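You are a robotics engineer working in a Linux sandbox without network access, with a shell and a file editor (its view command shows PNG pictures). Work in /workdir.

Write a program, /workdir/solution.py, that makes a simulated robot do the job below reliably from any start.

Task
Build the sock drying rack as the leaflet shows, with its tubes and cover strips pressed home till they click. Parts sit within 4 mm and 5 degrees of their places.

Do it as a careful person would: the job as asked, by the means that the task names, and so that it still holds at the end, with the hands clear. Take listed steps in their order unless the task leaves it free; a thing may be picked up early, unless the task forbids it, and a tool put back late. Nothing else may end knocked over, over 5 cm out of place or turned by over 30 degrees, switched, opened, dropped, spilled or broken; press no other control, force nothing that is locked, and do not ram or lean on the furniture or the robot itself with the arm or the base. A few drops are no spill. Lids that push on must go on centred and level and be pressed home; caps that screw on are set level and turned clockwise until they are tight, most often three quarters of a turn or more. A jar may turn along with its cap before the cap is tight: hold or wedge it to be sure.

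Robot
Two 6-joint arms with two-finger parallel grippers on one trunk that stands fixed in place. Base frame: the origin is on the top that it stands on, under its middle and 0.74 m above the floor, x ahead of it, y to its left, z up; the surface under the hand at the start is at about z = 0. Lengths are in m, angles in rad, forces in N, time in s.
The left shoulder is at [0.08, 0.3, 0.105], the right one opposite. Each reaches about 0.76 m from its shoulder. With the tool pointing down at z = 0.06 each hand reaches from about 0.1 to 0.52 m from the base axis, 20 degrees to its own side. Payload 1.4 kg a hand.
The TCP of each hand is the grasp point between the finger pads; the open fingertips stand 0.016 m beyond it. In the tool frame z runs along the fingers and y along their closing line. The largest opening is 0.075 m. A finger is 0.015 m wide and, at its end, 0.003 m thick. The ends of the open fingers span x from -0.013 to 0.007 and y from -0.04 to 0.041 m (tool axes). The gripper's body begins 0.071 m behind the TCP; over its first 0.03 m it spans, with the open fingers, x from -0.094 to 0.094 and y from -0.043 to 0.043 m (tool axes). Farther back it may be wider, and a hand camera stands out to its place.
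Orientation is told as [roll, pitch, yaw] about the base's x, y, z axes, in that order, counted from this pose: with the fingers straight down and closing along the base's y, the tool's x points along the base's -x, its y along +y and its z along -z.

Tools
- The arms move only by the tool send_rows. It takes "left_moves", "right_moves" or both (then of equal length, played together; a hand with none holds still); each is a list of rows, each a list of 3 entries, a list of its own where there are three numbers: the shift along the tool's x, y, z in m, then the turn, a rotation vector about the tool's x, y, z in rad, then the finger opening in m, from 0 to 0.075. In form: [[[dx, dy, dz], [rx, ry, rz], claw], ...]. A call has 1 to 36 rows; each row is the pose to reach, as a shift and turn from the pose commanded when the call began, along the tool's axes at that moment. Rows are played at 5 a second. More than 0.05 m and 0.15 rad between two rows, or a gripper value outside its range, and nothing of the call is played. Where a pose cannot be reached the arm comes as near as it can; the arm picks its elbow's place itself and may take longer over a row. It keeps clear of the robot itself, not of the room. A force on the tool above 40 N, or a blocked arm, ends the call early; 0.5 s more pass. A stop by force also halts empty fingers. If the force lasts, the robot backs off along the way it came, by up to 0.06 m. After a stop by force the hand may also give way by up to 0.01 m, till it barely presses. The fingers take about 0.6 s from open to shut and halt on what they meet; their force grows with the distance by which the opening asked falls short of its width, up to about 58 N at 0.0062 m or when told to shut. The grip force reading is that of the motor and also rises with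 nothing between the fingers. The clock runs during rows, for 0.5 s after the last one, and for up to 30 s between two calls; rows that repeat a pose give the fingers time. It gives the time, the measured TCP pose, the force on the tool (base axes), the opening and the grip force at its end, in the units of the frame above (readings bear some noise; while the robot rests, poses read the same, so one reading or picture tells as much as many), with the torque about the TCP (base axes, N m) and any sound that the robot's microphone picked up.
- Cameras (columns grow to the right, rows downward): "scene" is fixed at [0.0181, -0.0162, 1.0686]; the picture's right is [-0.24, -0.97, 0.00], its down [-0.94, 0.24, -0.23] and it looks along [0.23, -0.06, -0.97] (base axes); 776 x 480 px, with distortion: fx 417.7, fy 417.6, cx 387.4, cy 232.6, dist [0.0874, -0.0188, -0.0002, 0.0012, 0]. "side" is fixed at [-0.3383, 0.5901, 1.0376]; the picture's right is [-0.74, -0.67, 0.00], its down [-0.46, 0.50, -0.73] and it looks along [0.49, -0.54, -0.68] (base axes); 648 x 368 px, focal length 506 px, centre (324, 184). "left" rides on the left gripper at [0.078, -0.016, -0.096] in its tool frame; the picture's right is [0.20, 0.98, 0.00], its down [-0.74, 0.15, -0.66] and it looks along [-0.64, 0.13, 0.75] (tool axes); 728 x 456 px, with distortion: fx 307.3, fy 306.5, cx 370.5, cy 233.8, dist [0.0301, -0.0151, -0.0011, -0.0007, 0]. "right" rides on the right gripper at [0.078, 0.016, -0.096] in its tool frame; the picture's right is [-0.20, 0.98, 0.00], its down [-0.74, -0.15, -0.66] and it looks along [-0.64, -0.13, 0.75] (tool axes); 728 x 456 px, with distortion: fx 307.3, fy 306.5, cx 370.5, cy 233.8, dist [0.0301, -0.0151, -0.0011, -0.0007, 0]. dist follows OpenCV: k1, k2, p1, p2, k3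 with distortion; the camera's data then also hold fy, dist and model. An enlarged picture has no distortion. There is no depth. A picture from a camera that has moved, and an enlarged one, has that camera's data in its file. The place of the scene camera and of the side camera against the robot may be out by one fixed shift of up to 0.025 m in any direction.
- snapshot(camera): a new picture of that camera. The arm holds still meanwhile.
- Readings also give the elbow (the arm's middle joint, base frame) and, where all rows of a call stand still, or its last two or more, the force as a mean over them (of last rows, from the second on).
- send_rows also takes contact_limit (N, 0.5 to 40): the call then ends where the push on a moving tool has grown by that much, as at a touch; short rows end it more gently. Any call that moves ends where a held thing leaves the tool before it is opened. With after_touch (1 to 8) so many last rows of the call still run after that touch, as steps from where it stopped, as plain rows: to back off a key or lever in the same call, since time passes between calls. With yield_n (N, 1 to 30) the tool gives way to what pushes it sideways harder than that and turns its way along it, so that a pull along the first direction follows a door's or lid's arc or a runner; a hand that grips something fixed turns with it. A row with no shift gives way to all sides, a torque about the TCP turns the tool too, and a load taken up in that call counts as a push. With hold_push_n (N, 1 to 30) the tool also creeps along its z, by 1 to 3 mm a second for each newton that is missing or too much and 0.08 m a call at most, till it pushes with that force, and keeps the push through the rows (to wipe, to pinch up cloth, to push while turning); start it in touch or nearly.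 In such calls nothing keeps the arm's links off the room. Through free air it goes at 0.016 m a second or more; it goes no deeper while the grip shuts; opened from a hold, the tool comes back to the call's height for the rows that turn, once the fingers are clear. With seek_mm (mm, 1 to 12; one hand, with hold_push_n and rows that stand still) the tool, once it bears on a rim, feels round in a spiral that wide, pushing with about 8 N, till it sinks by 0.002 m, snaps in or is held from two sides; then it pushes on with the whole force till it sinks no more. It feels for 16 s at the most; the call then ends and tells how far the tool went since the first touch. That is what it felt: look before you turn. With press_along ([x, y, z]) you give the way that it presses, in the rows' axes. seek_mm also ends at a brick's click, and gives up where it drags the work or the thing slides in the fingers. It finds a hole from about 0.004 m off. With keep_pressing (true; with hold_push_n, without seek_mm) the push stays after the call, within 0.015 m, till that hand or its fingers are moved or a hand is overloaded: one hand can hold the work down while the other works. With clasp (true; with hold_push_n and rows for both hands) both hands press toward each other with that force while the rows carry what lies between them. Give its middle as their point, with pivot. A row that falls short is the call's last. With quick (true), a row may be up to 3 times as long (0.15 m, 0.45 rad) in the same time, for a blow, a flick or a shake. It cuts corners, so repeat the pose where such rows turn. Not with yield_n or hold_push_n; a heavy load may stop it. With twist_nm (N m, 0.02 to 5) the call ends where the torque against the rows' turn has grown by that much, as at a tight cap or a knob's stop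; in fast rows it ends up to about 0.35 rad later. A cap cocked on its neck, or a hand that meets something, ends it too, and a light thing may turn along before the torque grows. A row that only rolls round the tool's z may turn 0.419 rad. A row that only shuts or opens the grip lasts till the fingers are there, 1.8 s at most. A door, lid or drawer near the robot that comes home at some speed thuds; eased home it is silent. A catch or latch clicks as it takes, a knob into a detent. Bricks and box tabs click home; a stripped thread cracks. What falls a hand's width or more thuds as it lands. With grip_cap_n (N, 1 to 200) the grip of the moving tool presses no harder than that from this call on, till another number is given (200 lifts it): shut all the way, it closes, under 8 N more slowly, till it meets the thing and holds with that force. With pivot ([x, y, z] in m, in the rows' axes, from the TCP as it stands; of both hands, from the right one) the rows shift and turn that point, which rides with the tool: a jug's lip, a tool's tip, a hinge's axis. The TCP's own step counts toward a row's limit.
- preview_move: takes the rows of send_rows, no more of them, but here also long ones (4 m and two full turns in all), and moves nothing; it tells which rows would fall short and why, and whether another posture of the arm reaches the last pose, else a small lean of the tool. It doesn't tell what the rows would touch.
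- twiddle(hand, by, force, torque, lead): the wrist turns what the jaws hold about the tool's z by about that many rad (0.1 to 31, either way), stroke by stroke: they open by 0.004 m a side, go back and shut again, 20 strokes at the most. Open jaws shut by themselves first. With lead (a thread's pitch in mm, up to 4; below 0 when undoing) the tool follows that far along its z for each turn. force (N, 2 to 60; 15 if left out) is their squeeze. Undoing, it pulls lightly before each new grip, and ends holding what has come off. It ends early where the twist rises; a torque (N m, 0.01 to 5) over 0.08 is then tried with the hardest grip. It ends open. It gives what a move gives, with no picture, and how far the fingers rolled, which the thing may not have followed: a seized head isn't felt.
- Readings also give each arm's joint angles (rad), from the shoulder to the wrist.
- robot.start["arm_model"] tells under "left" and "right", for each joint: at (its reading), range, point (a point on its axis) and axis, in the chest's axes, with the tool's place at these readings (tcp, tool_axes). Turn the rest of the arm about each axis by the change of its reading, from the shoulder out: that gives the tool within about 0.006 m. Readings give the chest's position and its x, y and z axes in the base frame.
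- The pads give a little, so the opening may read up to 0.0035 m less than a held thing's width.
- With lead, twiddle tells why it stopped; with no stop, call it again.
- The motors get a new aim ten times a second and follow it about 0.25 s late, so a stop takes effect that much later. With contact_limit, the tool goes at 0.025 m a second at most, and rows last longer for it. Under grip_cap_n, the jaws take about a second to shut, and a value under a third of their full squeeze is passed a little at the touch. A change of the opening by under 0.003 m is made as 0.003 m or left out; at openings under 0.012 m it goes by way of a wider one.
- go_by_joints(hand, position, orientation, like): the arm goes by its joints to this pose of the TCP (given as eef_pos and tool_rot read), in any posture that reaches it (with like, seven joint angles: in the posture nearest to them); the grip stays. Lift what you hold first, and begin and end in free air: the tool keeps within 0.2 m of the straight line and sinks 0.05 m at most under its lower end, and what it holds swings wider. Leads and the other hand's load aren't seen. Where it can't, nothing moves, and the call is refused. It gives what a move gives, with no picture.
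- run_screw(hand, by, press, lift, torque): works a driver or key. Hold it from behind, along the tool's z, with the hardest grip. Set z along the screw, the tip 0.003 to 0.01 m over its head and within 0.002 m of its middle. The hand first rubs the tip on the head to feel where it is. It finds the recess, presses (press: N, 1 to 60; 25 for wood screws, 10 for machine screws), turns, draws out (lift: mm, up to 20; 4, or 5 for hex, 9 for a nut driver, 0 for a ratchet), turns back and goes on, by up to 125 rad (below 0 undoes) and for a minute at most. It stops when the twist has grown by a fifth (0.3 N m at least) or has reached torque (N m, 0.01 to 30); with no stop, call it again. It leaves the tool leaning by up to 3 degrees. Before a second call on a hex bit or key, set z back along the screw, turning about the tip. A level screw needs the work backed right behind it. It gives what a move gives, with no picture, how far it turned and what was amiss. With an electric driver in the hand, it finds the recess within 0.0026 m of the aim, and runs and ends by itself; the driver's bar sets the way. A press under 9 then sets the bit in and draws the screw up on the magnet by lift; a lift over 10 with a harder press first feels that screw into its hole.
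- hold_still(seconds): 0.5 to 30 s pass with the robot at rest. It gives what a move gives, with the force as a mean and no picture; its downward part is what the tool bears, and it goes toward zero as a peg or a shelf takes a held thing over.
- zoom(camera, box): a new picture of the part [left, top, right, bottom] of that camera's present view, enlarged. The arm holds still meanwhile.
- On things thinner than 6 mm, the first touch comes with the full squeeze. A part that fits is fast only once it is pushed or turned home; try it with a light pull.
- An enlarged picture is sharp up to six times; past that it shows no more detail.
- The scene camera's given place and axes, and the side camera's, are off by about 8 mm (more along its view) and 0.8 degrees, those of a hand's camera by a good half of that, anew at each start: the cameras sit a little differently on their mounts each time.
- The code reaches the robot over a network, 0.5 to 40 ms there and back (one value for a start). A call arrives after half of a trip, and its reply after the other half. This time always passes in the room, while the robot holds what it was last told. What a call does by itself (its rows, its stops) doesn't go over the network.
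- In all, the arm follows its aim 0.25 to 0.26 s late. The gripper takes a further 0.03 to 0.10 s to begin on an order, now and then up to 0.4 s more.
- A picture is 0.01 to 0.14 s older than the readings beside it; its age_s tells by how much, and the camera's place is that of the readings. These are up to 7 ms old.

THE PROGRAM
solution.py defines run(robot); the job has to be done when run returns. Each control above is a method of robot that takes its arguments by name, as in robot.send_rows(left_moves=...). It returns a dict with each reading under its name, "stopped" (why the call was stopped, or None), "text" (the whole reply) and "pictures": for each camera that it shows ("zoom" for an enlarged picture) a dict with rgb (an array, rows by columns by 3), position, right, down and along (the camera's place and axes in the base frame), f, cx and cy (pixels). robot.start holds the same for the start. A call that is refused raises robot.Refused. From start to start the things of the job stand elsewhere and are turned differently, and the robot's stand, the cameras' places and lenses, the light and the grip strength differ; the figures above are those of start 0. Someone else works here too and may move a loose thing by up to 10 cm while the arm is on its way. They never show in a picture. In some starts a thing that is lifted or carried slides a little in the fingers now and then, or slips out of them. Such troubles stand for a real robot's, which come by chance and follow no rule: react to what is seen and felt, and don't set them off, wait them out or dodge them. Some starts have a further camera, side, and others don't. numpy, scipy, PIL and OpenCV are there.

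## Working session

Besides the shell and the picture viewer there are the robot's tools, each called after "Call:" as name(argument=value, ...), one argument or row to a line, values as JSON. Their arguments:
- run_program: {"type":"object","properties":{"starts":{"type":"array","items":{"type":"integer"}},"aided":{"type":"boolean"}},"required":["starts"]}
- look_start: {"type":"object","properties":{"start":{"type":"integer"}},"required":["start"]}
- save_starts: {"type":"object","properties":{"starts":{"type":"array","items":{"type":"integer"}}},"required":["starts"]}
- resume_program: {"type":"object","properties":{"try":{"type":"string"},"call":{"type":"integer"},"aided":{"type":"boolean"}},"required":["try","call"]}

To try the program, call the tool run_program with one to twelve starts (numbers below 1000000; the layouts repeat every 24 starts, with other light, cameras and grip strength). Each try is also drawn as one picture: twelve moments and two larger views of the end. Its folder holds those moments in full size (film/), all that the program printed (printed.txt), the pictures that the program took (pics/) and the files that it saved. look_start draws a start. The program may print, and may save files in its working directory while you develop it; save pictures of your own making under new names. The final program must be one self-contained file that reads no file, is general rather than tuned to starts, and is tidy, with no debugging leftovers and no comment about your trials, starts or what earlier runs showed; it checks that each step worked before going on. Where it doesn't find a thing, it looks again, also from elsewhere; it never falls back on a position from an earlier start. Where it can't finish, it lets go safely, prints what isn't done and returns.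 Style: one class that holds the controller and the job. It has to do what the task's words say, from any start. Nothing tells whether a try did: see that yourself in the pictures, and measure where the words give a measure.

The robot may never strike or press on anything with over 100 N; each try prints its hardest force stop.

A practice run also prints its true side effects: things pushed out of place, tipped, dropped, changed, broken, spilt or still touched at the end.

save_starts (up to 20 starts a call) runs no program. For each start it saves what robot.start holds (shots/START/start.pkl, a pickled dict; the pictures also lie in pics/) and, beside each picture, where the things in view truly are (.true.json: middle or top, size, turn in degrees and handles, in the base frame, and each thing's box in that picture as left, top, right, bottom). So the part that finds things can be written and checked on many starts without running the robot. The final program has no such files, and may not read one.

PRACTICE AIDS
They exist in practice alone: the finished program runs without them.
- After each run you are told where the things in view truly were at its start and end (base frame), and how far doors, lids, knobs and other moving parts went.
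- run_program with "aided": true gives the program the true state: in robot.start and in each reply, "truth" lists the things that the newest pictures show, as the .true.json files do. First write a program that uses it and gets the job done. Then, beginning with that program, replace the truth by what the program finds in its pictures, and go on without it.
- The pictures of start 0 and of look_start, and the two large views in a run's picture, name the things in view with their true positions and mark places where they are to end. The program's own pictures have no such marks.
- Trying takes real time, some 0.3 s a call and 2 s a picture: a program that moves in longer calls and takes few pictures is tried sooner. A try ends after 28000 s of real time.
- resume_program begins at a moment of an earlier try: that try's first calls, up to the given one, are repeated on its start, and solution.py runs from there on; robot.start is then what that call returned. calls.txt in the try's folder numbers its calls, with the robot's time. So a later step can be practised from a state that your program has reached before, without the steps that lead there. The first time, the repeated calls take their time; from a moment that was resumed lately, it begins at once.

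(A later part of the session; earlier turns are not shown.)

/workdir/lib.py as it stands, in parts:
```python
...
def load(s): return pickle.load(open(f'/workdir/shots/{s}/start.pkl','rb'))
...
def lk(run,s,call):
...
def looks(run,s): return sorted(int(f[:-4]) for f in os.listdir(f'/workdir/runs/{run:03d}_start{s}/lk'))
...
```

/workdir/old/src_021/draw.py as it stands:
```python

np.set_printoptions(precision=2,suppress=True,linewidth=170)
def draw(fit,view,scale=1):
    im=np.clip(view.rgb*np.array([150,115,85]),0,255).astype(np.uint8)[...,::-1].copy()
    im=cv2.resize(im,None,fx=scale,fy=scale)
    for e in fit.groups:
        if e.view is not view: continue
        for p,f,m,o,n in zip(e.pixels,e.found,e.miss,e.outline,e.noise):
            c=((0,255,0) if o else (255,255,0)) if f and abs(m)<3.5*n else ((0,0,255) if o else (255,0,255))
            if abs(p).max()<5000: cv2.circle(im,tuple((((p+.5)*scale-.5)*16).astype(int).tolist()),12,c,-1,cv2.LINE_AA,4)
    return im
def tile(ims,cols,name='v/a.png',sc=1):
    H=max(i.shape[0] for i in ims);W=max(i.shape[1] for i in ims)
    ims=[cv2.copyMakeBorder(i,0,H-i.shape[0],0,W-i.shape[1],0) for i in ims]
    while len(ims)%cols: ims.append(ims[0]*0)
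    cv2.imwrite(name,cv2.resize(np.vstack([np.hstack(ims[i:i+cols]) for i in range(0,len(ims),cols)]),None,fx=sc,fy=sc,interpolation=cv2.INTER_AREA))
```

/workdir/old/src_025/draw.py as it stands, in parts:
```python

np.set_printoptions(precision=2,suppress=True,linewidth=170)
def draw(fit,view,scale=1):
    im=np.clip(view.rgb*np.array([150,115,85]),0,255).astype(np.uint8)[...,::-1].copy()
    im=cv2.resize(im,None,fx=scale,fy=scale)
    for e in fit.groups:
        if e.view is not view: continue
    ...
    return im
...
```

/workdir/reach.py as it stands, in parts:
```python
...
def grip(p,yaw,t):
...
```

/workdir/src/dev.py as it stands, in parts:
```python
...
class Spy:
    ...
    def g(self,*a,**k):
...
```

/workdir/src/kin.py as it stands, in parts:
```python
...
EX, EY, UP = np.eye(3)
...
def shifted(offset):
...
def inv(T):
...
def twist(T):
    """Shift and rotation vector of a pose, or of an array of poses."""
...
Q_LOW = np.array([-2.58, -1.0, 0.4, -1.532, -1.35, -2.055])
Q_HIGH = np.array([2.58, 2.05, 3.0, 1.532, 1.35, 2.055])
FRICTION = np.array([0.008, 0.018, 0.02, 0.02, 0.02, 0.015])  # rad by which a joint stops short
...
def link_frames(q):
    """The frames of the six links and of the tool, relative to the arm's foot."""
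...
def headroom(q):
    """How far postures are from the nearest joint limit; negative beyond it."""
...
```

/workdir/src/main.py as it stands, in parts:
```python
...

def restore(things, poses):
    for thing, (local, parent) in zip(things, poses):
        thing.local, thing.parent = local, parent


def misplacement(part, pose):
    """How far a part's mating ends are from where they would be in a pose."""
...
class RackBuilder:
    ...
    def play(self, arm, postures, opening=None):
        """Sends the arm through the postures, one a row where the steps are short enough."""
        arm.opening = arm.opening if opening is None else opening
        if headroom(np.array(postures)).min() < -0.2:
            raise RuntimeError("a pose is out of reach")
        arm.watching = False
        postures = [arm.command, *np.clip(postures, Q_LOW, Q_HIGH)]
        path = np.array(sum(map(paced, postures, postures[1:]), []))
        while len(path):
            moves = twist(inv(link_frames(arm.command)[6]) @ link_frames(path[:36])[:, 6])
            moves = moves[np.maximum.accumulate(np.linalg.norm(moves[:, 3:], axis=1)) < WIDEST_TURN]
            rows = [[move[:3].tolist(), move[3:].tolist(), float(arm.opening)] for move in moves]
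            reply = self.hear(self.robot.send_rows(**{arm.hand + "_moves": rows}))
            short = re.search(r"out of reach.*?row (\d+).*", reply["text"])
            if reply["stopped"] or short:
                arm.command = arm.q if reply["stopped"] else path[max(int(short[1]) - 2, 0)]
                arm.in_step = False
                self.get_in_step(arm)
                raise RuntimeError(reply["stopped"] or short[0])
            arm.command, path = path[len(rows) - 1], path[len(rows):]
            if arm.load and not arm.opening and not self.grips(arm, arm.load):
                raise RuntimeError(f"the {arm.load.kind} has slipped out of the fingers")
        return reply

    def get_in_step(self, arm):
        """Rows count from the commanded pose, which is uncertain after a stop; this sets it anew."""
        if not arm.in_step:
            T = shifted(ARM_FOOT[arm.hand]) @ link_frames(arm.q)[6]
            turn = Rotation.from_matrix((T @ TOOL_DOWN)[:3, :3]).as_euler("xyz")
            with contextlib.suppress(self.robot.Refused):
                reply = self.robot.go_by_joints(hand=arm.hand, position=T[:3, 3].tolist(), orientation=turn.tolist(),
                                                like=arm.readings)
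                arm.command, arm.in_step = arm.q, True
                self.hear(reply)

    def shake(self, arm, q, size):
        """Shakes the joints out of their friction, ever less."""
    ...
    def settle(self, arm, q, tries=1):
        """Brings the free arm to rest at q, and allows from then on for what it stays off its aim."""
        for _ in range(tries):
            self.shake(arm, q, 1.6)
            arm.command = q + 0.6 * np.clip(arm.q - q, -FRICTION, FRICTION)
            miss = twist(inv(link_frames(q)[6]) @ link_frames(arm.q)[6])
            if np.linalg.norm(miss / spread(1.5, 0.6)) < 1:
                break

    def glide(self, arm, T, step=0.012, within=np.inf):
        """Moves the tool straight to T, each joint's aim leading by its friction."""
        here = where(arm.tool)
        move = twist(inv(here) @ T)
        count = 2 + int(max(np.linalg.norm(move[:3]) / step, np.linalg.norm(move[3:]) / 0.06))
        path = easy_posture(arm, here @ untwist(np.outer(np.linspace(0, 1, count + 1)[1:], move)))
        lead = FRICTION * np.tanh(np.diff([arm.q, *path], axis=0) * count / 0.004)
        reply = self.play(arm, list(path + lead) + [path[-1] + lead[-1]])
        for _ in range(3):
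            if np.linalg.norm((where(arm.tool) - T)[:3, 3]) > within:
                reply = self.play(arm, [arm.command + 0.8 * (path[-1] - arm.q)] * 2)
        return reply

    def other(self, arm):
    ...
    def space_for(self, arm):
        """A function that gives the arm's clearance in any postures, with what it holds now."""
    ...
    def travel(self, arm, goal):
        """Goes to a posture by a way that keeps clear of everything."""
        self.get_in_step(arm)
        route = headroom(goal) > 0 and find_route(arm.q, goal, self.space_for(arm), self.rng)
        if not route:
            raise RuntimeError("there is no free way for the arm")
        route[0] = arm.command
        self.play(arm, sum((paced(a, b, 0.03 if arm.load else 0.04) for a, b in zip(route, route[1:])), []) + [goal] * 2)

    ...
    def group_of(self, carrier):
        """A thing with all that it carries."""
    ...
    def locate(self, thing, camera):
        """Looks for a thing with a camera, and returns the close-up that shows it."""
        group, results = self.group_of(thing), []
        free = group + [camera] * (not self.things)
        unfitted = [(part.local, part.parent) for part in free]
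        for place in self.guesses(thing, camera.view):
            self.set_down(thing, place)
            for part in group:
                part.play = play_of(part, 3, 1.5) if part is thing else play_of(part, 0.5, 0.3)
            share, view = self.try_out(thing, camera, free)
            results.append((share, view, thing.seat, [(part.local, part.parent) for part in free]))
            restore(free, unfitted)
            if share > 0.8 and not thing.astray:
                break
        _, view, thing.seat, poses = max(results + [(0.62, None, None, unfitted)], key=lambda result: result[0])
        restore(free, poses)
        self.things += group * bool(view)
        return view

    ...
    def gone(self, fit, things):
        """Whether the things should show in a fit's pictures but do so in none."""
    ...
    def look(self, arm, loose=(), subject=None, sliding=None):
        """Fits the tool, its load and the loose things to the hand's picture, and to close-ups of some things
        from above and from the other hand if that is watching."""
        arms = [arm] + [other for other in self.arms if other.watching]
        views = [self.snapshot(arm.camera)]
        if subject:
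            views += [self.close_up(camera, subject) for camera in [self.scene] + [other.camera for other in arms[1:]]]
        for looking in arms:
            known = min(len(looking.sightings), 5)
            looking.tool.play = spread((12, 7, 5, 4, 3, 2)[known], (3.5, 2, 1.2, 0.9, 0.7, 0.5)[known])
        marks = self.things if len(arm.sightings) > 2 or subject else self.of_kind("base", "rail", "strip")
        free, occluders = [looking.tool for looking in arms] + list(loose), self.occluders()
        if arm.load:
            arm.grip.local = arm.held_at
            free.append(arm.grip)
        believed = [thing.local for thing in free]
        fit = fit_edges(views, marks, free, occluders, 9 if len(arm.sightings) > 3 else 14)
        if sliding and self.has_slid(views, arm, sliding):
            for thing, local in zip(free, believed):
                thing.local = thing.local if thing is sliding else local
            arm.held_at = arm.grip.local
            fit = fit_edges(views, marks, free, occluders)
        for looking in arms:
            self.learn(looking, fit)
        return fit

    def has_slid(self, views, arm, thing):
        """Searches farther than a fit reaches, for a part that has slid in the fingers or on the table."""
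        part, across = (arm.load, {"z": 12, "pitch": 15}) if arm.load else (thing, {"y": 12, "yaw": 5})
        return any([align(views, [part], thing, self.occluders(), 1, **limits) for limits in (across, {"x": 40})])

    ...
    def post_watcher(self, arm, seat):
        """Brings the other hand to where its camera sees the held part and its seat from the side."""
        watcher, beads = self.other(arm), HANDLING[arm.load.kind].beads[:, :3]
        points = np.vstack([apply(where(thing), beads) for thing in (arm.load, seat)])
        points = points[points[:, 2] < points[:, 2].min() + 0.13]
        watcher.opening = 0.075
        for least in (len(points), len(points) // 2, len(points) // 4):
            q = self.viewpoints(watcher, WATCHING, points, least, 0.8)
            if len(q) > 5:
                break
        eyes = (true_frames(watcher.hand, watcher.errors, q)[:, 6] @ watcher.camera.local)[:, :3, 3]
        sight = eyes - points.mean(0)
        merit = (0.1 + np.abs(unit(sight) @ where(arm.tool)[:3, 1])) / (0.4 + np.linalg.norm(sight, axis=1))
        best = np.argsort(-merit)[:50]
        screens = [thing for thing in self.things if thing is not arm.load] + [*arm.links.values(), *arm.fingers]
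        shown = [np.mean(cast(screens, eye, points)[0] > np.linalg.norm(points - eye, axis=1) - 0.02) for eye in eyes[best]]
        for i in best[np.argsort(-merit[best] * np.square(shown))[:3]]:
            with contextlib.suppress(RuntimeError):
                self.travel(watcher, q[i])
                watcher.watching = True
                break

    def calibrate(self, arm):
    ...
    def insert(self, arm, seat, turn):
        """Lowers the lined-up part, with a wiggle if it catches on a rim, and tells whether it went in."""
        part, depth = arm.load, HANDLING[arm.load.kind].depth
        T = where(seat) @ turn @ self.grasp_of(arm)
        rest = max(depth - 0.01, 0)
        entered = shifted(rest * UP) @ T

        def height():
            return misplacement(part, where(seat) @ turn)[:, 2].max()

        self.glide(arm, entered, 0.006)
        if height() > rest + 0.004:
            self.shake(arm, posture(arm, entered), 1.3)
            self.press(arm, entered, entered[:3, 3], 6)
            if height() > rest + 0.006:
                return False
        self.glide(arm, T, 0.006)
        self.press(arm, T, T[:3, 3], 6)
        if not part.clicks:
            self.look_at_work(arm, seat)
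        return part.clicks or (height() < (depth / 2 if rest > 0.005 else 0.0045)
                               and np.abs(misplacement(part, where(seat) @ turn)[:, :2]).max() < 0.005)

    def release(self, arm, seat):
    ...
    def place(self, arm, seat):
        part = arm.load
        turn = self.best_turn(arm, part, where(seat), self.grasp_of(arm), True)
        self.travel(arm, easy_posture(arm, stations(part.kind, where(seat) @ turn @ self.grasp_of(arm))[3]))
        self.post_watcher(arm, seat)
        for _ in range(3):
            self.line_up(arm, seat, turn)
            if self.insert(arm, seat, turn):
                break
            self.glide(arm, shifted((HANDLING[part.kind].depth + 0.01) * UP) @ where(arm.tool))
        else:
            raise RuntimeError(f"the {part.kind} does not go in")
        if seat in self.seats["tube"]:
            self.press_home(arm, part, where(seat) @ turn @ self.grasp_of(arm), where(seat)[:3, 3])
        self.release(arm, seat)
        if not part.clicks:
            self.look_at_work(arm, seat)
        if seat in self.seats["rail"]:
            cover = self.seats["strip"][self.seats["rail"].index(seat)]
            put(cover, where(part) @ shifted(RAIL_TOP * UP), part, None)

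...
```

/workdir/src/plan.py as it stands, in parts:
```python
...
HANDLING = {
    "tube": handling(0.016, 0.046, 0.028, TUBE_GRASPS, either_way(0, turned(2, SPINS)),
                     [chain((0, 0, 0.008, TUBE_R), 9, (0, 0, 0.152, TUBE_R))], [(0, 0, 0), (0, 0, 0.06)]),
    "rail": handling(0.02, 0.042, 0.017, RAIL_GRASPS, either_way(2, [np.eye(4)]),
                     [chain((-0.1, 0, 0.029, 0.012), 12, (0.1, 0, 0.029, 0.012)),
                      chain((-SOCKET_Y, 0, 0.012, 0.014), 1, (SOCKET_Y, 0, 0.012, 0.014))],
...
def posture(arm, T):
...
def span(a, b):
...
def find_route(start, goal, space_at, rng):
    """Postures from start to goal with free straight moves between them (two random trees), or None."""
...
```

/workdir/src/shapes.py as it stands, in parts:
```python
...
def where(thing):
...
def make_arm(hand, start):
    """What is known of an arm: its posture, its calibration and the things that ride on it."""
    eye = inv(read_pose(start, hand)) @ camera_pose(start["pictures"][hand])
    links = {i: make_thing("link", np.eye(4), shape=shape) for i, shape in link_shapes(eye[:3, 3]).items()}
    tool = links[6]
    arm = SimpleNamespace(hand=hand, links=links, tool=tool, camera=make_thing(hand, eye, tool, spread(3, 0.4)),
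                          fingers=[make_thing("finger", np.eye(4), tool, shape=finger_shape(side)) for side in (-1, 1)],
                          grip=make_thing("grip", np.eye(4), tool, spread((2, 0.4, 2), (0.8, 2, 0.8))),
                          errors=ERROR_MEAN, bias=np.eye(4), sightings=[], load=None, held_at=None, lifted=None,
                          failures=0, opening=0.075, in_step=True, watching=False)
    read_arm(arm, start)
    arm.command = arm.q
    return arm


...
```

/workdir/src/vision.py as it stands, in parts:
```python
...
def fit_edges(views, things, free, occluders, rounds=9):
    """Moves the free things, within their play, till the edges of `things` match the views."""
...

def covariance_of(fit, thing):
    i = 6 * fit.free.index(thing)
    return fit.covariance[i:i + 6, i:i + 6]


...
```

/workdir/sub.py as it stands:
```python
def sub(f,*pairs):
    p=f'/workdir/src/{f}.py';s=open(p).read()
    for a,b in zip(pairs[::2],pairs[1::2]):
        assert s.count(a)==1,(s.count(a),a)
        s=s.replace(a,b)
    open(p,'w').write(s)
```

```bash
cd /workdir; ./seg.sh 26 403 965 995 full | grep -vE 'rod true|base true|link' | cut -c1-260; echo; ./seg.sh 26 404 831 1114 | grep -vE 'rod true|base true|link|^[0-9]+ (base|strip) \[| try strip 0' | cut -c1-230
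```

```text
965 fit 243 scene: base 0.90/175 rail 0.94/222 rod 0.86/512 strip 1.00/174 tube 0.89/189
965 base [-0.3 0.1 -0. 0.4 -0.5 2.1]
965 strip true [207. -241. 194.] tilt 0 err [0.4 1. 0.7]
965 ==== PICK right strip [122.4 -497.1 5. ] grasp [60. 0. 17.5] 38.0
965 turn [0. 0. 180.] q [-126. -35. 264. 28. 33. 36.] guard [32.7]
967 settle [9. 11.8 0.8 15.3 -9.2 14.8]
969 fit 244 right: strip 0.68/82 | scene: strip 0.98/34
969 strip true [109. -493. 5.] tilt 0 err [-2.1 1.3 0. ]
969 pick strip [0.1 0. 0. -0.1 0. -0. ]
973 STOPPED stopped in row 2 (right hand): the force on the tool passed its limit at 43 N (the readings are from after the stop); the commanded pose is now the measured one
973 TEXT send_rows ['stopped in row 2 (right hand): the force on the tool passed its limit at 43 N (the readings are from after the stop); the commanded pose is now the measured one']
974 !! TROUBLE RuntimeError: stopped in row 2 (right hand): the force on the tool passed its limit at 43 N (the readings are from after the stop); the commanded pose is now the measured one IN ['assemble'
976 glide [0.2 0.7 -0.6 -1.5 1. -0.6] F [0.3, 0.0, -2.6] gap 0.0421
978 fit 245 scene: base 0.91/162 holder 0.92/108 rail 0.93/231 rod 0.88/503 strip 0.99/175 tube 0.93/177
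978 base [0.1 0.1 0. -0.1 0.3 -0.2]
979 fit 246 scene: base 0.90/175 rail 0.92/222 rod 0.85/512 strip 1.00/174 tube 0.88/188
979 base [-0.2 0. -0. 0.4 -0.5 0.2]
979 strip true [207. -241. 194.] tilt 0 err [0.4 1. 0.8]
979 ==== PICK right strip [122.4 -497.1 5. ] grasp [60. 0. 17.5] 38.0
979 turn [0. 0. 180.] q [-126. -35. 264. 27. 33. 36.] guard [31.4]
981 settle [-0.5 1.3 -2.6 7.1 3.4 1.2]
983 fit 247 right: strip 0.49/102 | scene: strip 1.00/12
983 strip true [109. -493. 5.] tilt 0 err [-2.2 0.9 0. ]
983 !! TROUBLE RuntimeError: the strip is no longer where it was IN ['assemble', 'advance', 'pick']
985 fit 248 scene: base 0.91/161 holder 0.94/108 rail 0.94/231 rod 0.88/503 strip 0.99/175 tube 0.95/177
985 base [0.1 0. 0. 0. 0.4 -0.1]
986 fit 249 scene: base 0.89/175 rail 0.95/222 rod 0.85/512 strip 1.00/174 tube 0.88/188
986 base [-0. -0.1 -0. 0.4 -0.5 0. ]
986 strip true [207. -241. 194.] tilt 0 err [0.5 1. 0.8]
986 ==== PICK right strip [122.3 -497.5 5. ] grasp [0. 0. 17.5] -23.0
986 turn [0. 0. 180.] q [-143. 34. 201. 119. -7. 27.] guard [57.1]
988 settle [0.5 0.2 0.3 4.6 0.7 1. ]
990 fit 250 right: strip 1.00/207 | scene: 
990 strip true [109. -493. 5.] tilt 0 err [-1.8 1.3 0. ]
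990 pick strip [0.1 0.4 -0. 0.6 0.3 0. ]
993 glide [-0.4 1.4 1.3 4.3 0.4 -1.8] F [-0.5, -1.9, 6.3] gap 0.0421 trail [1.9 -0.8 -0.8] [1.8 -0.8 -0.6] [1.7 -0.7 -0.7]
995 glide [1.2 -1.9 -1.5 -5.3 -2.7 0.4] F [-0.9, -0.9, -2.9] gap 0.0191
995 ==== PLACE strip [-0. 0. 39.] [446.6 -253.2 188.9]
995 turn [16. 0. 180.] q [-13. 21. 142. 133. -40. 143.] guard [184.8]

831 strip true [188. 118. 194.] tilt 0 err [0.8 -0.4 1.4]
831 ==== PICK right strip [132. -308.3 5. ] grasp [80. 0. 17.5] 15.0
831 turn [0. 0. 0.] q [50. -57. 265. 95. -24. -88.] guard [5.5]
836 strip true [154. -315. 5.] tilt 0 err [-0.8 -1.3 -0. ]
836 pick strip [0.3 -0.2 -0. -0.3 -0.1 0. ]
840 glide [-3.3 -1.9 0.3 -6. 16.7 -1.2] F [-3.2, -0.2, 9.3] gap 0.0416 trail [2.6 3. -1.5] [2.6 3.4 -0.7] [2.6 3.2 -0.7] [2.1 3. -0.8]
842 glide [0.5 0.2 -0.4 5.8 -6.9 -3.5] F [0.7, 2.2, -3.3] gap 0.019
842 ==== PLACE strip [0. 0. 39.] [196.5 -96.7 188.8]
842 turn [8. 0. 0.] q [61. 10. 140. 139. -3. 55.] guard [135.6]
843 STOPPED stopped in row 14 (right hand): the held thing left the tool; the commanded pose is now the measured one
843 TEXT send_rows ['heard: thud', 'stopped in row 14 (right hand): the held thing left the tool; the commanded pose is now the measured one']
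844 !! TROUBLE RuntimeError: stopped in row 14 (right hand): the held thing left the tool; the commanded pose is now the measured one IN ['assemble', 'advance', 'place', 'travel', 'play']
845 !! LOSE strip [177.2 -187.4 205.9]
852 ALIGN strip strip [-33. 9. 0. 0. -0. -94.2]
853 ALIGN strip strip [0. 6. 0. 0. 0. 0.]
855 ALIGN strip strip [3. -3. 0. 0. 0. 31.4]
856 ALIGN strip strip [-6. 0. 0. 0. 0. -31.4]
856 locate strip False strip true [251. -206. 27.] tilt 90 err [-52.6 10.7 178.9]
861 ALIGN strip strip [-33. 3. 0. 0. -0. -0.]
862 ALIGN strip strip [0. 6. 0. 0. 0. 0.]
864 ALIGN strip strip [3. -3. 0. 0. 0. 31.4]
865 ALIGN strip strip [-6. 0. 0. 0. 0. -31.4]
865 locate strip False strip true [251. -206. 27.] tilt 90 err [-52.6 10.7 178.9]
872 ALIGN strip strip [-3. 3. 0. 0. 0. 0.]
873 ALIGN strip strip [3. -3. 0. 0. 0. 31.4]
874 ALIGN strip strip [-6. 0. 0. 0. 0. -31.4]
874 locate strip False strip true [251. -206. 27.] tilt 90 err [-52.6 10.7 178.9]
880 ALIGN strip strip [-33. -6. 0. 0. -0. -94.2]
881 ALIGN strip strip [33. -6. 0. 0. -0. 94.2]
882 ALIGN strip strip [9. 3. 0. 0. 0. -31.4]
882 locate strip False strip true [251. -206. 27.] tilt 90 err [-52.6 10.7 178.9]
888 ALIGN strip strip [-9. 6. 0. -0. -0. 62.8]
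889 ALIGN strip strip [33. 9. 0. 0. -0. -94.2]
890 ALIGN strip strip [3. 0. 0. 0. 0. -31.4]
891 ALIGN strip strip [0. 6. 0. 0. 0. -94.2]
891 locate strip True strip true [251. -206. 27.] tilt 90 err [-5.4 -3.2 -13.1]
892 strip true [188. 118. 194.] tilt 0 err [0.9 -0.3 1.4]
892 ==== PICK right strip [224.4 -201.3 13.9] grasp [0. 0. 17.5] 30.0
892 turn [0. 0. 0.] q [17. -37. 255. 69. -54. -94.] guard [59.3]
897 ALIGN strip strip [11. 0. 0. 0. -0. 0.]
897 strip true [251. -206. 27.] tilt 90 err [-0.2 7.5 -12. ]
897 pick strip [3. 11.6 0.9 7.5 9.9 1.2]
897 !! TROUBLE RuntimeError: the strip is no longer where it was IN ['assemble', 'advance', 'pick']
902 !! LOSE strip [230.9 -191.1 15. ]
905 ALIGN strip strip [-33. 9. 0. -0. -0. -62.8]
906 ALIGN strip strip [0. 6. 0. 0. 0. 0.]
908 ALIGN strip strip [3. -3. 0. 0. 0. 31.4]
909 ALIGN strip strip [-9. 0. 0. 0. 0. -31.4]
909 locate strip False strip true [251. -206. 27.] tilt 90 err [1.1 7. -12. ]
914 ALIGN strip strip [-33. 0. 0. 0. -0. 31.4]
915 ALIGN strip strip [0. 6. 0. 0. 0. 0.]
917 ALIGN strip strip [3. -3. 0. 0. 0. 31.4]
918 ALIGN strip strip [-6. 0. 0. 0. 0. -31.4]
918 locate strip False strip true [251. -206. 27.] tilt 90 err [1.1 7. -12. ]
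923 ALIGN strip strip [-18. 9. 0. 0. -0. 31.4]
925 ALIGN strip strip [-3. 3. 0. 0. 0. 0.]
926 ALIGN strip strip [3. -3. 0. 0. 0. 31.4]
927 ALIGN strip strip [-6. 0. 0. 0. 0. -31.4]
927 locate strip False strip true [251. -206. 27.] tilt 90 err [1.1 7. -12. ]
933 ALIGN strip strip [-33. -6. 0. 0. 0. 62.8]
934 ALIGN strip strip [33. -0. 0. -0. -0. -62.8]
935 ALIGN strip strip [6. -9. 0. 0. 0. -31.4]
936 ALIGN strip strip [3. -9. 0. 0. 0. -94.2]
936 locate strip False strip true [251. -206. 27.] tilt 90 err [1.1 7. -12. ]
943 ALIGN strip strip [-33. 9. 0. 0. -0. -94.2]
944 ALIGN strip strip [3. -3. 0. 0. 0. 31.4]
945 ALIGN strip strip [-0. 3. 0. 0. 0. 94.2]
946 ALIGN strip strip [0. 3. 0. 0. 0. 31.4]
946 locate strip False strip true [251. -206. 27.] tilt 90 err [1.1 7. -12. ]
951 ALIGN strip strip [-33. -6. 0. -0. 0. 94.2]
952 ALIGN strip strip [33. 9. 0. 0. -0. -94.2]
953 ALIGN strip strip [6. 3. 0. 0. 0. 31.4]
954 ALIGN strip strip [-6. 6. 0. 0. 0. 31.4]
954 locate strip False strip true [251. -206. 27.] tilt 90 err [1.1 7. -12. ]
960 ALIGN strip strip [33. 9. 0. 0. -0. -0.]
961 ALIGN strip strip [0. -3. 0. 0. 0. -94.2]
961 locate strip False strip true [251. -206. 27.] tilt 90 err [1.1 7. -12. ]
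961 !! TROUBLE RuntimeError: a strip is nowhere to be seen IN ['assemble', 'inspect', 'search']
963 glide [3.8 -1.9 -0.2 1.2 2.8 1.2] F [-0.7, 0.7, -5.5] gap 0.0422
969 ALIGN strip strip [-33. 9. 0. 0. -0. -94.2]
970 ALIGN strip strip [0. 6. 0. 0. 0. 0.]
972 ALIGN strip strip [3. -3. 0. 0. 0. 31.4]
973 ALIGN strip strip [-9. 0. 0. 0. 0. -31.4]
973 locate strip False strip true [251. -206. 27.] tilt 90 err [1.1 7. -12. ]
978 ALIGN strip strip [-33. 3. 0. 0. -0. -0.]
979 ALIGN strip strip [0. 6. 0. 0. 0. 0.]
981 ALIGN strip strip [3. -3. 0. 0. 0. 31.4]
982 ALIGN strip strip [-6. 0. 0. 0. 0. -31.4]
982 locate strip False strip true [251. -206. 27.] tilt 90 err [1.1 7. -12. ]
987 ALIGN strip strip [-18. 9. 0. 0. -0. 31.4]
989 ALIGN strip strip [-3. 3. 0. 0. 0. 0.]
990 ALIGN strip strip [3. -3. 0. 0. 0. 31.4]
991 ALIGN strip strip [-6. 0. 0. 0. 0. -31.4]
991 locate strip False strip true [251. -206. 27.] tilt 90 err [1.1 7. -12. ]
996 ALIGN strip strip [-33. -3. 0. 0. 0. -94.2]
997 ALIGN strip strip [33. 6. 0. 0. -0. 94.2]
999 ALIGN strip strip [12. -6. 0. 0. 0. -31.4]
1000 ALIGN strip strip [-9. 3. 0. 0. 0. 31.4]
1000 locate strip False strip true [251. -206. 27.] tilt 90 err [1.1 7. -12. ]
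1008 ALIGN strip strip [3. 3. 0. 0. 0. 31.4]
1009 ALIGN strip strip [21. 3. 0. 0. 0. -62.8]
1009 locate strip False strip true [251. -206. 27.] tilt 90 err [1.1 7. -12. ]
1015 ALIGN strip strip [-33. -3. 0. 0. 0. -94.2]
1016 ALIGN strip strip [33. 9. 0. 0. -0. -94.2]
1017 ALIGN strip strip [9. -3. 0. 0. 0. -31.4]
1021 ALIGN strip strip [-9. 6. 0. 0. 0. 31.4]
1021 locate strip True strip true [188. 118. 194.] tilt 0 err [101. 14.3 11.2]
1023 strip true [188. 118. 194.] tilt 0 err [0.9 -0.3 1.4]
1023 ==== PICK left strip [267.8 140.2 205.2] grasp [20. 0. 17.5] -30.0
1023 turn [0. 0. 180.] q [-115. -35. 192. 128. -51. 190.] guard [140.4]
1029 ALIGN strip strip [-0. -1. 0. 0. 0. 0.]
1029 strip true [188. 118. 194.] tilt 0 err [102.8 13.5 9.8]
1029 pick strip [1.8 -0.9 -2.1 1.8 -0.8 -0.7]
1032 glide [0.5 -0.7 0.5 -6.1 -2.6 -2. ] F [2.1, -2.6, 2.6] gap 0.0422 trail [12.4 0.9 -3.8] [3.7 0.8 -0.8] [0.6 0.9 -0.1]
1033 !! LOSE strip [269.6 139.4 203.8]
1033 !! TROUBLE RuntimeError: the fingers missed the strip IN ['assemble', 'advance', 'pick']
1035 glide [8.8 1.7 9.6 -12.5 -14.9 16.3] F [-1.5, 1.5, -3.1] gap 0.015
1042 ALIGN strip strip [6. -6. -0. -0. 0. -31.4]
1043 ALIGN strip strip [-33. -3. 0. 0. 0. -0.]
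1044 ALIGN strip strip [0. 6. 0. 0. 0. 0.]
1046 ALIGN strip strip [3. -3. 0. 0. 0. 31.4]
1047 ALIGN strip strip [-9. -3. 0. 0. 0. 31.4]
1047 locate strip False strip true [189. 117. 194.] tilt 0 err [101.8 14.5 9.8]
1051 ALIGN strip strip [6. -3. -0. -0. 0. -0.]
1052 ALIGN strip strip [-33. -3. 0. 0. 0. -0.]
1053 ALIGN strip strip [0. 6. 0. 0. 0. 0.]
1055 ALIGN strip strip [3. -3. 0. 0. 0. 31.4]
1056 ALIGN strip strip [-9. -3. 0. 0. 0. 31.4]
1056 locate strip False strip true [189. 117. 194.] tilt 0 err [101.8 14.5 9.8]
1060 ALIGN strip strip [6. -3. -0. -0. 0. -0.]
1061 ALIGN strip strip [-33. -3. 0. 0. 0. -0.]
1063 ALIGN strip strip [0. 3. 0. 0. 0. 0.]
1064 ALIGN strip strip [3. -3. 0. 0. 0. 31.4]
1065 ALIGN strip strip [-9. -3. 0. 0. 0. 31.4]
1065 locate strip False strip true [189. 117. 194.] tilt 0 err [101.8 14.5 9.8]
1071 ALIGN strip strip [-33. 6. 0. 0. 0. 31.4]
1072 ALIGN strip strip [12. -3. 0. 0. 0. -31.4]
1075 ALIGN strip strip [18. -9. 0. 0. 0. -94.2]
1076 ALIGN strip strip [-3. 6. 0. 0. 0. -94.2]
1077 ALIGN strip strip [6. -3. 0. 0. 0. 31.4]
1078 ALIGN strip strip [-9. 9. 0. 0. 0. 94.2]
1078 locate strip True strip true [251. -206. 27.] tilt 90 err [7.9 -27.6 -22.4]
1080 strip true [189. 117. 194.] tilt 0 err [1. 0.2 1.4]
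1080 ==== PICK right strip [237.7 -225.7 4.6] grasp [0. 0. 17.5] 45.0
1080 turn [0. 0. 0.] q [-13. -20. 254. 67. -81. -107.] guard [75.5]
1085 ALIGN strip strip [0. 0. 0. 0. -0. 73.3]
1085 ALIGN strip strip [24. 0. 0. 0. 0. -0.]
1085 strip true [251. -206. 27.] tilt 90 err [7.8 -4.1 -21. ]
1085 pick strip [7.3 20.3 0.2 -8. 27. 2.7]
1085 !! TROUBLE RuntimeError: the strip is no longer where it was IN ['assemble', 'advance', 'pick']
1089 strip true [189. 117. 194.] tilt 0 err [1. 0.3 1.3]
1089 ==== PICK right strip [237.6 -202.2 6. ] grasp [60. 0. 17.5] 38.0
1089 turn [0. 0. -9.7] q [29. -7. 241. 47. -59. -51.] guard [82.6]
1094 strip true [251. -206. 27.] tilt 90 err [7.7 -4.2 -21. ]
1094 pick strip [-0.1 -0.1 0. -0.1 -0.1 0. ]
1095 STOPPED stopped in row 6 (right hand): the force on the tool passed its limit at 44 N (the readings are from after the stop); the commanded pose is now the measured one
1095 TEXT send_rows ['stopped in row 6 (right hand): the force on the tool passed its limit at 44 N (the readings are from after the stop); the commanded pose is now the measured one']
1096 !! TROUBLE RuntimeError: stopped in row 6 (right hand): the force on the tool passed its limit at 44 N (the readings are from after the stop); the commanded pose is now the measured one IN ['assemble'
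1098 glide [-0.6 0.2 -1.2 0.5 1.9 1.2] F [0.2, -0.2, -2.3] gap 0.0422
1102 strip true [189. 117. 194.] tilt 0 err [1. 0.4 1.3]
1102 ==== PICK right strip [237.5 -202.3 6. ] grasp [60. 0. 17.5] -30.0
1102 turn [0. 0. -160.5] q [-46. 25. 232. 109. -50. 113.] guard [73.]
1106 ALIGN strip strip [-0. 9. -0. -0. 0. 0.]
1106 strip true [251. -203. 27.] tilt 90 err [-0.7 -0.7 -17.6]
1106 !! TROUBLE RuntimeError: the strip is no longer where it was IN ['assemble', 'advance', 'pick']
1109 strip true [189. 117. 194.] tilt 0 err [1. 0.4 1.3]
1109 ==== PICK right strip [229.1 -195.8 9.4] grasp [20. 0. 17.5] 23.0
1109 turn [0. 0. 19.5] q [28. 7. 220. 97. -56. -118.] guard [111.3]
1114 ALIGN strip strip [-0. -1. 0. -0. -0. 83.8]
1114 strip true [251. -203. 27.] tilt 90 err [1.4 -1.8 -18.8]
1114 !! TROUBLE RuntimeError: the strip is no longer where it was IN ['assemble', 'advance', 'pick']
```

```bash
cd /workdir
cat > t35.py <<'E'
# why no watcher: t35.py RUN START CALL
from lib import *
np.set_printoptions(precision=2,suppress=True,linewidth=200)
for a in sys.argv[1:]:
    r,s,c=map(int,a.split(':'));c=min(k for k in looks(r,s) if k>=c)
    b=lk(r,s,c);arm=b.extra[0];w=b.other(arm);print(a,arm.hand,arm.load.kind,where(b.seat)[:3,3],'watcher q',w.q,'space',b.space_for(w)(w.q[None]))
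    vp=b.viewpoints
    def v(*k): q=vp(*k);print('  viewpoints',k[3],len(q));return q
    b.viewpoints=v
    def tr(w,q):
        t=time.time();r=headroom(q)>0 and find_route(w.q,q,b.space_for(w),b.rng);print('  route',q,headroom(q),bool(r),round(time.time()-t,1));raise RuntimeError
    b.travel=tr;b.post_watcher(arm,b.seat)
E
for s in 405 407 411; do grep -h 'watcher False' runs/026_start$s/log.txt | cut -c1-40; done; grep -c 'watcher False' runs/02[05]_*/log.txt | grep -v ':0'; python3 t35.py 26:407:155 26:405:230 26:411:355
```

```text
[230 475s] watcher False [-77.3 474.6 33
[157 342s] watcher False [-122.3  491.5 
[354 703s] watcher False [ -81.9 -471.8 
[467 940s] watcher False [ -79.4 -466.7 
[548 1094s] watcher False [ -77.1 -464.3
runs/020_start102/log.txt:1
runs/020_start99/log.txt:1
runs/025_start301/log.txt:1
runs/025_start315/log.txt:3
26:407:155 right tube [0.25 0.14 0.01] watcher q [2.3  0.17 0.95 1.38 0.01 0.01] space [0.1]
  viewpoints 13 9
  route [-1.46 -0.69  1.65  1.46 -0.13 -0.94] 0.07489517755103381 True 3.4
  route [ 0.65 -0.02  1.7   1.47  0.94  1.89] 0.0621545074767329 True 0.0
  route [ 0.53 -0.39  1.94  1.4   0.9   1.86] 0.1274686292443683 True 0.0
26:405:230 right rail [0.24 0.16 0.15] watcher q [2.3  0.13 0.97 1.38 0.02 0.02] space [0.09]
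  viewpoints 30 0
  viewpoints 15 2
  viewpoints 7 9
  route [ 0.62  0.09  2.05  1.43  1.1  -1.58] 0.1026125162753837 True 0.0
  route [ 0.99 -0.35  2.03  1.47  0.57  1.42] 0.06526961813286913 True 0.0
  route [ 0.96 -0.45  1.77  1.42  0.86 -1.78] 0.10799632282054716 True 0.0
26:411:355 left rod [ 0.3  -0.15  0.18] watcher q [-2.3   0.14  0.97  1.38 -0.02 -0.01] space [0.08]
  viewpoints 38 0
  viewpoints 19 5
  viewpoints 9 18
  route [-0.01 -0.25  1.14  1.04 -0.69 -1.94] 0.11237398235563978 False 3.4
  route [-0.69  0.14  1.38  1.35 -0.99  1.76] 0.1787517577925961 True 0.0
  route [-0.43 -0.65  1.72  1.25 -0.1   1.84] 0.21709719155126916 False 3.2
```

```bash
cd /workdir && ./seg.sh 26 407 150 180 full | grep -vE 'base true|link' | cut -c1-200; sed -n 150,160p runs/026_start407/calls.txt
```

```text
153 glide [3.8 1.5 2.2 7.4 -19.7 5.6] F [-0.6, 0.4, 4.9] gap 0.0458 trail [-0.4 0.4 -2. ] [-2.2 0.8 -1. ] [-4.3 1.9 0.2] [-4.2 2. 0.1]
155 glide [0.3 -0.8 -5. -4.4 14.2 -1.3] F [-2.2, -1.2, -2.7] gap 0.0146
155 ==== PLACE tube [112. 76. 6.] [253.4 135.3 6. ]
155 turn [0. 0. 36.] q [105. 61. 117. 94. -50. -81.] guard [140.4]
157 watcher False [-122.3 491.5 335. ] [2.3 0.2 1. 1.4 0. 0. ]
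159 fit 41 right: base 0.93/15 rail 1.00/22 rod 0.84/529 tube 1.00/81 | scene: base 0.97/195 holder 0.45/114 rail 1.00/30 rod 0.93/225 strip 0.91/190 tube 0.95/360
159 tube true [272. 143. 156.] tilt 3 err [0.1 -0.9 -0.1]
160 settle [1.3 -0.1 -10. -15.8 6.9 -1.4]
162 fit 42 right: base 0.98/38 rail 1.00/43 rod 0.79/509 tube 0.93/81 | scene: base 0.97/169 holder 0.45/114 rail 0.99/61 rod 0.92/225 strip 0.92/184 tube 0.96/312
162 ALIGN grip tube [-0. 0. 8. 0. -146.6 0. ]
162 fit 43 right: base 0.98/38 rail 1.00/43 rod 0.79/506 tube 0.96/89 | scene: base 0.97/169 holder 0.45/114 rail 0.99/61 rod 0.92/225 strip 0.92/184 tube 0.96/312
162 tube true [267. 145. 112.] tilt 2 err [2.6 -6.6 1.4]
162 line_up tube [-2.1 3.8 28.1 1.5 -3.2 27.6]
163 settle [0.1 0.3 4.5 3. -3.7 -0.5]
165 fit 44 right: base 0.98/37 rail 1.00/44 rod 0.81/463 tube 0.97/91 | scene: base 0.98/156 holder 0.49/114 rail 1.00/16 rod 0.91/225 strip 0.96/198 tube 0.95/335
165 tube true [264. 151. 125.] tilt 9 err [3.1 -7.7 -1. ]
165 line_up tube [2. -3.5 38. 0.8 -1.2 38. ]
166 settle [0.7 0.8 -2.4 -3.5 -0.5 -1.5]
168 fit 45 right: base 0.94/36 rail 1.00/43 rod 0.82/477 tube 0.96/91 | scene: base 0.95/159 holder 0.47/114 rail 1.00/22 rod 0.92/225 strip 0.95/202 tube 0.96/335
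168 tube true [265. 152. 120.] tilt 8 err [3.3 -7.5 -1.1]
168 line_up tube [1.6 -0.2 32.9 1.5 0.4 32.9]
169 settle [0.8 0.8 -3.7 -6.3 0.5 -1.8]
171 fit 46 right: base 0.96/34 rail 1.00/43 rod 0.82/478 tube 0.99/93 | scene: base 0.95/160 holder 0.48/114 rail 1.00/22 rod 0.91/225 strip 0.94/204 tube 0.96/335
171 tube true [264. 152. 120.] tilt 7 err [3.4 -8.8 -1.1]
171 line_up tube [-0.3 0.3 32.9 0.4 -0.4 32.9]
172 glide [-0.8 1. 0.1 4.5 4.2 4.8] F [3.6, 7.4, 1.6] gap 0.0146
172 height tube [-1.2 1.4 18. -0.9 1.1 18. ]
173 glide [-0.8 -1. 13.9 22.8 -5.9 0.3] F [3.9, 6.0, 5.6] gap 0.0146
174 press 6 [-1.7 -1.2 11.8 19. -4.6 3.8] F [-0.4, -1.12, 6.41]
176 fit 47 right: base 0.97/48 rail 1.00/51 rod 0.82/454 tube 0.94/68 | scene: base 0.96/158 holder 0.48/114 rail 1.00/24 rod 0.91/225 strip 0.93/207 tube 0.96/335
176 tube true [263. 151. 101.] tilt 6 err [2.5 -6.1 1.1]
176 height tube [-2.3 6.5 16.3 -1.6 2.4 16.1]
176 !! MISS
177 glide [-1.5 4.8 1.7 31.8 20.5 7.6] F [-4.1, -7.6, -10.2] gap 0.0146
179 fit 48 right: base 0.06/17 rail 1.00/25 rod 0.80/541 tube 0.78/88 | scene: base 0.29/176 holder 0.48/114 rail 1.00/8 rod 0.91/225 strip 0.92/224 tube 0.78/347
179 ALIGN grip tube [0. 0. 8. 0. -251.3 0. ]
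179 ALIGN grip tube [-3. -0. -0. 0. 0. 0.]
179 fit 49 right: base 0.06/17 rail 1.00/25 rod 0.80/538 tube 0.90/105 | scene: base 0.28/178 holder 0.48/114 rail 1.00/8 rod 0.91/225 strip 0.92/224 tube 0.77/355
179 tube true [259. 157. 139.] tilt 4 err [2.2 -0.6 28.5]
179 !! TROUBLE RuntimeError: the tube or its seat is not where it should be IN ['assemble', 'advance', 'place', 'line_up', 'look_at_work']
150 328.2 s send_rows
151 329.1 s send_rows
152 330.1 s send_rows
153 331.0 s send_rows
154 332.1 s send_rows
155 334.3 s send_rows
156 340.5 s send_rows
157 342.0 s send_rows
158 354.9 s snapshot
159 354.9 s zoom
160 360.3 s send_rows
```

```bash
cd /workdir && cat > t36.py <<'E'
import re,glob,sys,numpy as np,collections
np.set_printoptions(precision=1,suppress=True,linewidth=200)
S=collections.defaultdict(list)
for run in sys.argv[1:]:
  for d in sorted(glob.glob(f'runs/{int(run):03d}_start*')):
    for l in open(d+'/log.txt'):
        if '==== PICK' in l: k=l.split()[5]
        if '] settle' in l: se=np.array(re.findall(r'\[([-\d. ]+)\]',l)[0].split(),float)
        if 'trail' in l:
            t=np.array([x.split() for x in re.findall(r'\[([-\d. ]+)\]',l.split('trail')[1])],float)
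            S[k].append((*np.linalg.norm(t[[0,min(1,len(t)-1),min(2,len(t)-1),-1]],axis=1),np.linalg.norm(se[:3]),*t[0],*t[-1]))
for k,v in S.items():
    v=np.array(v);c=v[v[:,0]>2]
    print(k,len(v),'corrected',len(c),'median by step',np.median(c[:,:4],0),'p90',np.percentile(c[:,:4],90,axis=0),'max',c[:,:4].max(0),'settle p50/90/max',np.percentile(v[:,4],[50,90,100]))
    print('   first mean',v[:,5:8].mean(0),'sd',v[:,5:8].std(0),'last mean',v[:,8:].mean(0),'sd',v[:,8:].std(0),'corr with settle',np.corrcoef(v[:,0],v[:,4])[0,1].round(2))
E
python3 t36.py 26
```

```text
tube 47 corrected 41 median by step [4.1 3.7 3.7 3.6] p90 [6.7 6.3 6.  5.8] max [10.1 10.  10.6 10.2] settle p50/90/max [2.2 4.6 6.1]
   first mean [-1.7  0.2 -2.9] sd [1.7 1.  2.4] last mean [-2.8 -0.  -0.8] sd [2.  1.3 1.7] corr with settle 0.01
rail 22 corrected 18 median by step [3.3 1.8 1.7 1.6] p90 [6.2 3.7 3.6 2.8] max [9.3 8.9 8.3 6.9] settle p50/90/max [2.7 4.8 9.7]
   first mean [-0.2  0.1 -1.5] sd [2.6 0.9 2.6] last mean [ 0.3 -0.   0.5] sd [1.3 0.8 1.5] corr with settle 0.32
rod 72 corrected 36 median by step [3.6 1.5 1.4 1.4] p90 [7.6 5.1 4.2 3.5] max [8.9 8.1 6.6 5.9] settle p50/90/max [2.4 3.4 5.5]
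   first mean [ 0.2  0.2 -0.8] sd [1.7 1.1 2.7] last mean [0.1 0.2 0.2] sd [0.7 0.8 1.5] corr with settle 0.15
strip 26 corrected 21 median by step [4.2 3.8 3.2 3.2] p90 [5.9 4.6 4.4 4.4] max [13.   5.6  5.1  5.8] settle p50/90/max [ 2.9  6.2 14.6]
   first mean [ 1.   0.3 -1.4] sd [3.  2.4 1.7] last mean [ 0.8  0.2 -0.6] sd [1.5 2.2 1. ] corr with settle 0.61
```

```bash
cd /workdir && PYTHONPATH=. python3 - <<'E'
from sub import sub
sub('shapes','''failures=0, opening=0.075, in_step=True, watching=False)''','''failures=0, opening=0.075, sag=0, in_step=True, watching=False)''')
sub('vision','''def covariance_of(fit, thing):''','''def exact_hits(fit, thing):
    """How many samples of a thing's outline lie right on an edge in the pictures."""
    return sum(np.sum(g.found & g.outline & (np.abs(g.miss) < 3 * g.noise)) for g in fit.groups if g.thing is thing)


def covariance_of(fit, thing):''')
sub('main',
'''        postures = [arm.command, *np.clip(postures, Q_LOW, Q_HIGH)]''',
'''        postures = [arm.command, *np.clip(postures, Q_LOW + arm.sag, Q_HIGH + arm.sag)]''',
'''            moves = twist(inv(link_frames(arm.command)[6]) @ link_frames(path[:36])[:, 6])''',
'''            moves = twist(inv(link_frames(arm.command - arm.sag)[6]) @ link_frames(path[:36] - arm.sag)[:, 6])''',
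'''                arm.command = arm.q if reply["stopped"] else''','''                arm.command = arm.q + arm.sag if reply["stopped"] else''',
'''                arm.command, arm.in_step = arm.q, True''','''                arm.command, arm.sag, arm.in_step = arm.q, 0, True''',
'''        """Brings the free arm to rest at q, and allows from then on for what it stays off its aim."""
        for _ in range(tries):
            self.shake(arm, q, 1.6)
            arm.command = q + 0.6 * np.clip(arm.q - q, -FRICTION, FRICTION)
''','''        """Brings the free arm to rest at q, and allows in this place for what it sags off its aim."""
        for _ in range(tries):
            self.shake(arm, q, 1.6)
            sag = np.clip(arm.sag + 0.6 * (arm.q - q), -FRICTION, FRICTION)
            arm.command, arm.sag = q + sag - arm.sag, sag
''',
'''                reply = self.play(arm, [arm.command + 0.8 * (path[-1] - arm.q)] * 2)
''','''                lead = np.clip(arm.command - path[-1] + 0.8 * (path[-1] - arm.q), -2 * FRICTION, 2 * FRICTION)
                reply = self.play(arm, [path[-1] + lead] * 2)
''',
'''        route[0] = arm.command
''','''        route[0] = arm.command = arm.command - arm.sag
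        arm.sag = 0
''',
'''        believed = [thing.local for thing in free]
        fit = fit_edges(views, marks, free, occluders, 9 if len(arm.sightings) > 3 else 14)
        if sliding and self.has_slid(views, arm, sliding):
            for thing, local in zip(free, believed):
                thing.local = thing.local if thing is sliding else local
            arm.held_at = arm.grip.local
            fit = fit_edges(views, marks, free, occluders)
''','''        believed = poses_of(thing for thing in free if thing is not sliding)
        fit = fit_edges(views, marks, free, occluders, 9 if len(arm.sightings) > 3 else 14)
        fitted, part = poses_of(free), arm.load or sliding
        if sliding and self.has_slid(views, arm, sliding):
            restore(believed)
            held_at, rival = arm.grip.local, fit_edges(views, marks, free, occluders)
            if exact_hits(rival, part) > exact_hits(fit, part) + 4:
                arm.held_at, fit = held_at, rival
            else:
                restore(fitted)
''',
'''{"x": 40})])''','''{"x": 110})])''',
'''def restore(things, poses):
    for thing, (local, parent) in zip(things, poses):
        thing.local, thing.parent = local, parent
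''','''def poses_of(things):
    return [(thing, thing.local, thing.parent, thing.seat) for thing in things]


def restore(poses):
    for thing, local, parent, seat in poses:
        thing.local, thing.parent, thing.seat = local, parent, seat
''',
'''        unfitted = [(part.local, part.parent) for part in free]
''','''        unfitted = poses_of(free)
''',
'''            results.append((share, view, thing.seat, [(part.local, part.parent) for part in free]))
            restore(free, unfitted)
''','''            results.append((share, view, poses_of(free)))
            restore(unfitted)
''',
'''        _, view, thing.seat, poses = max(results + [(0.62, None, None, unfitted)], key=lambda result: result[0])
        restore(free, poses)
''','''        _, view, poses = max(results + [(0.62, None, unfitted)], key=lambda result: result[0])
        restore(poses)
''',
'''        for i in best[np.argsort(-merit[best] * np.square(shown))[:3]]:
            with contextlib.suppress(RuntimeError):
                self.travel(watcher, q[i])
                watcher.watching = True
                break
''','''        q, watcher.watching = q[best[np.argsort(-merit[best] * np.square(shown))]], False
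        while len(q) and not watcher.watching:
            with contextlib.suppress(RuntimeError):
                self.travel(watcher, q[0])
                watcher.watching = True
            q = q[span(watcher.q, q) < span(watcher.q, q[0]) - 0.05]
''',
'''            self.shake(arm, posture(arm, entered), 1.3)
''','''            self.shake(arm, posture(arm, shifted(((where(arm.tool) - T)[2, 3] - 0.003) * UP) @ T), 1.5)
''',
'''        return part.clicks or (height() < (depth / 2 if rest > 0.005 else 0.0045)
                               and np.abs(misplacement(part, where(seat) @ turn)[:, :2]).max() < 0.005)
''','''        aside = np.abs(misplacement(part, where(seat) @ turn).mean(0)[:2]).max()
        return part.clicks or (height() < max(depth - 0.0075, 0.0045) and aside < 0.005)

    def draw_out(self, arm, seat):
        """Lifts a part that seems to have missed its seat. If the rack comes along, it is set back down instead."""
        rack, T = self.group_of(self.base), where(arm.tool)
        self.glide(arm, shifted((HANDLING[arm.load.kind].depth + 0.005) * UP) @ T)
        stuck = seat.parent and self.gone(self.look(arm, subject=rack), rack)
        if stuck:
            self.glide(arm, T, 0.006)
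        return not stuck
''',
'''            if self.insert(arm, seat, turn):
                break
            self.glide(arm, shifted((HANDLING[part.kind].depth + 0.01) * UP) @ where(arm.tool))
''','''            if self.insert(arm, seat, turn) or not self.draw_out(arm, seat):
                break
''')
E
grep -n "restore(" src/*.py t*.py | head -20
```

```text
src/main.py:50:def restore(poses):
src/main.py:276:            restore(unfitted)
src/main.py:280:        restore(poses)
src/main.py:367:            restore(believed)
src/main.py:372:                restore(fitted)
```

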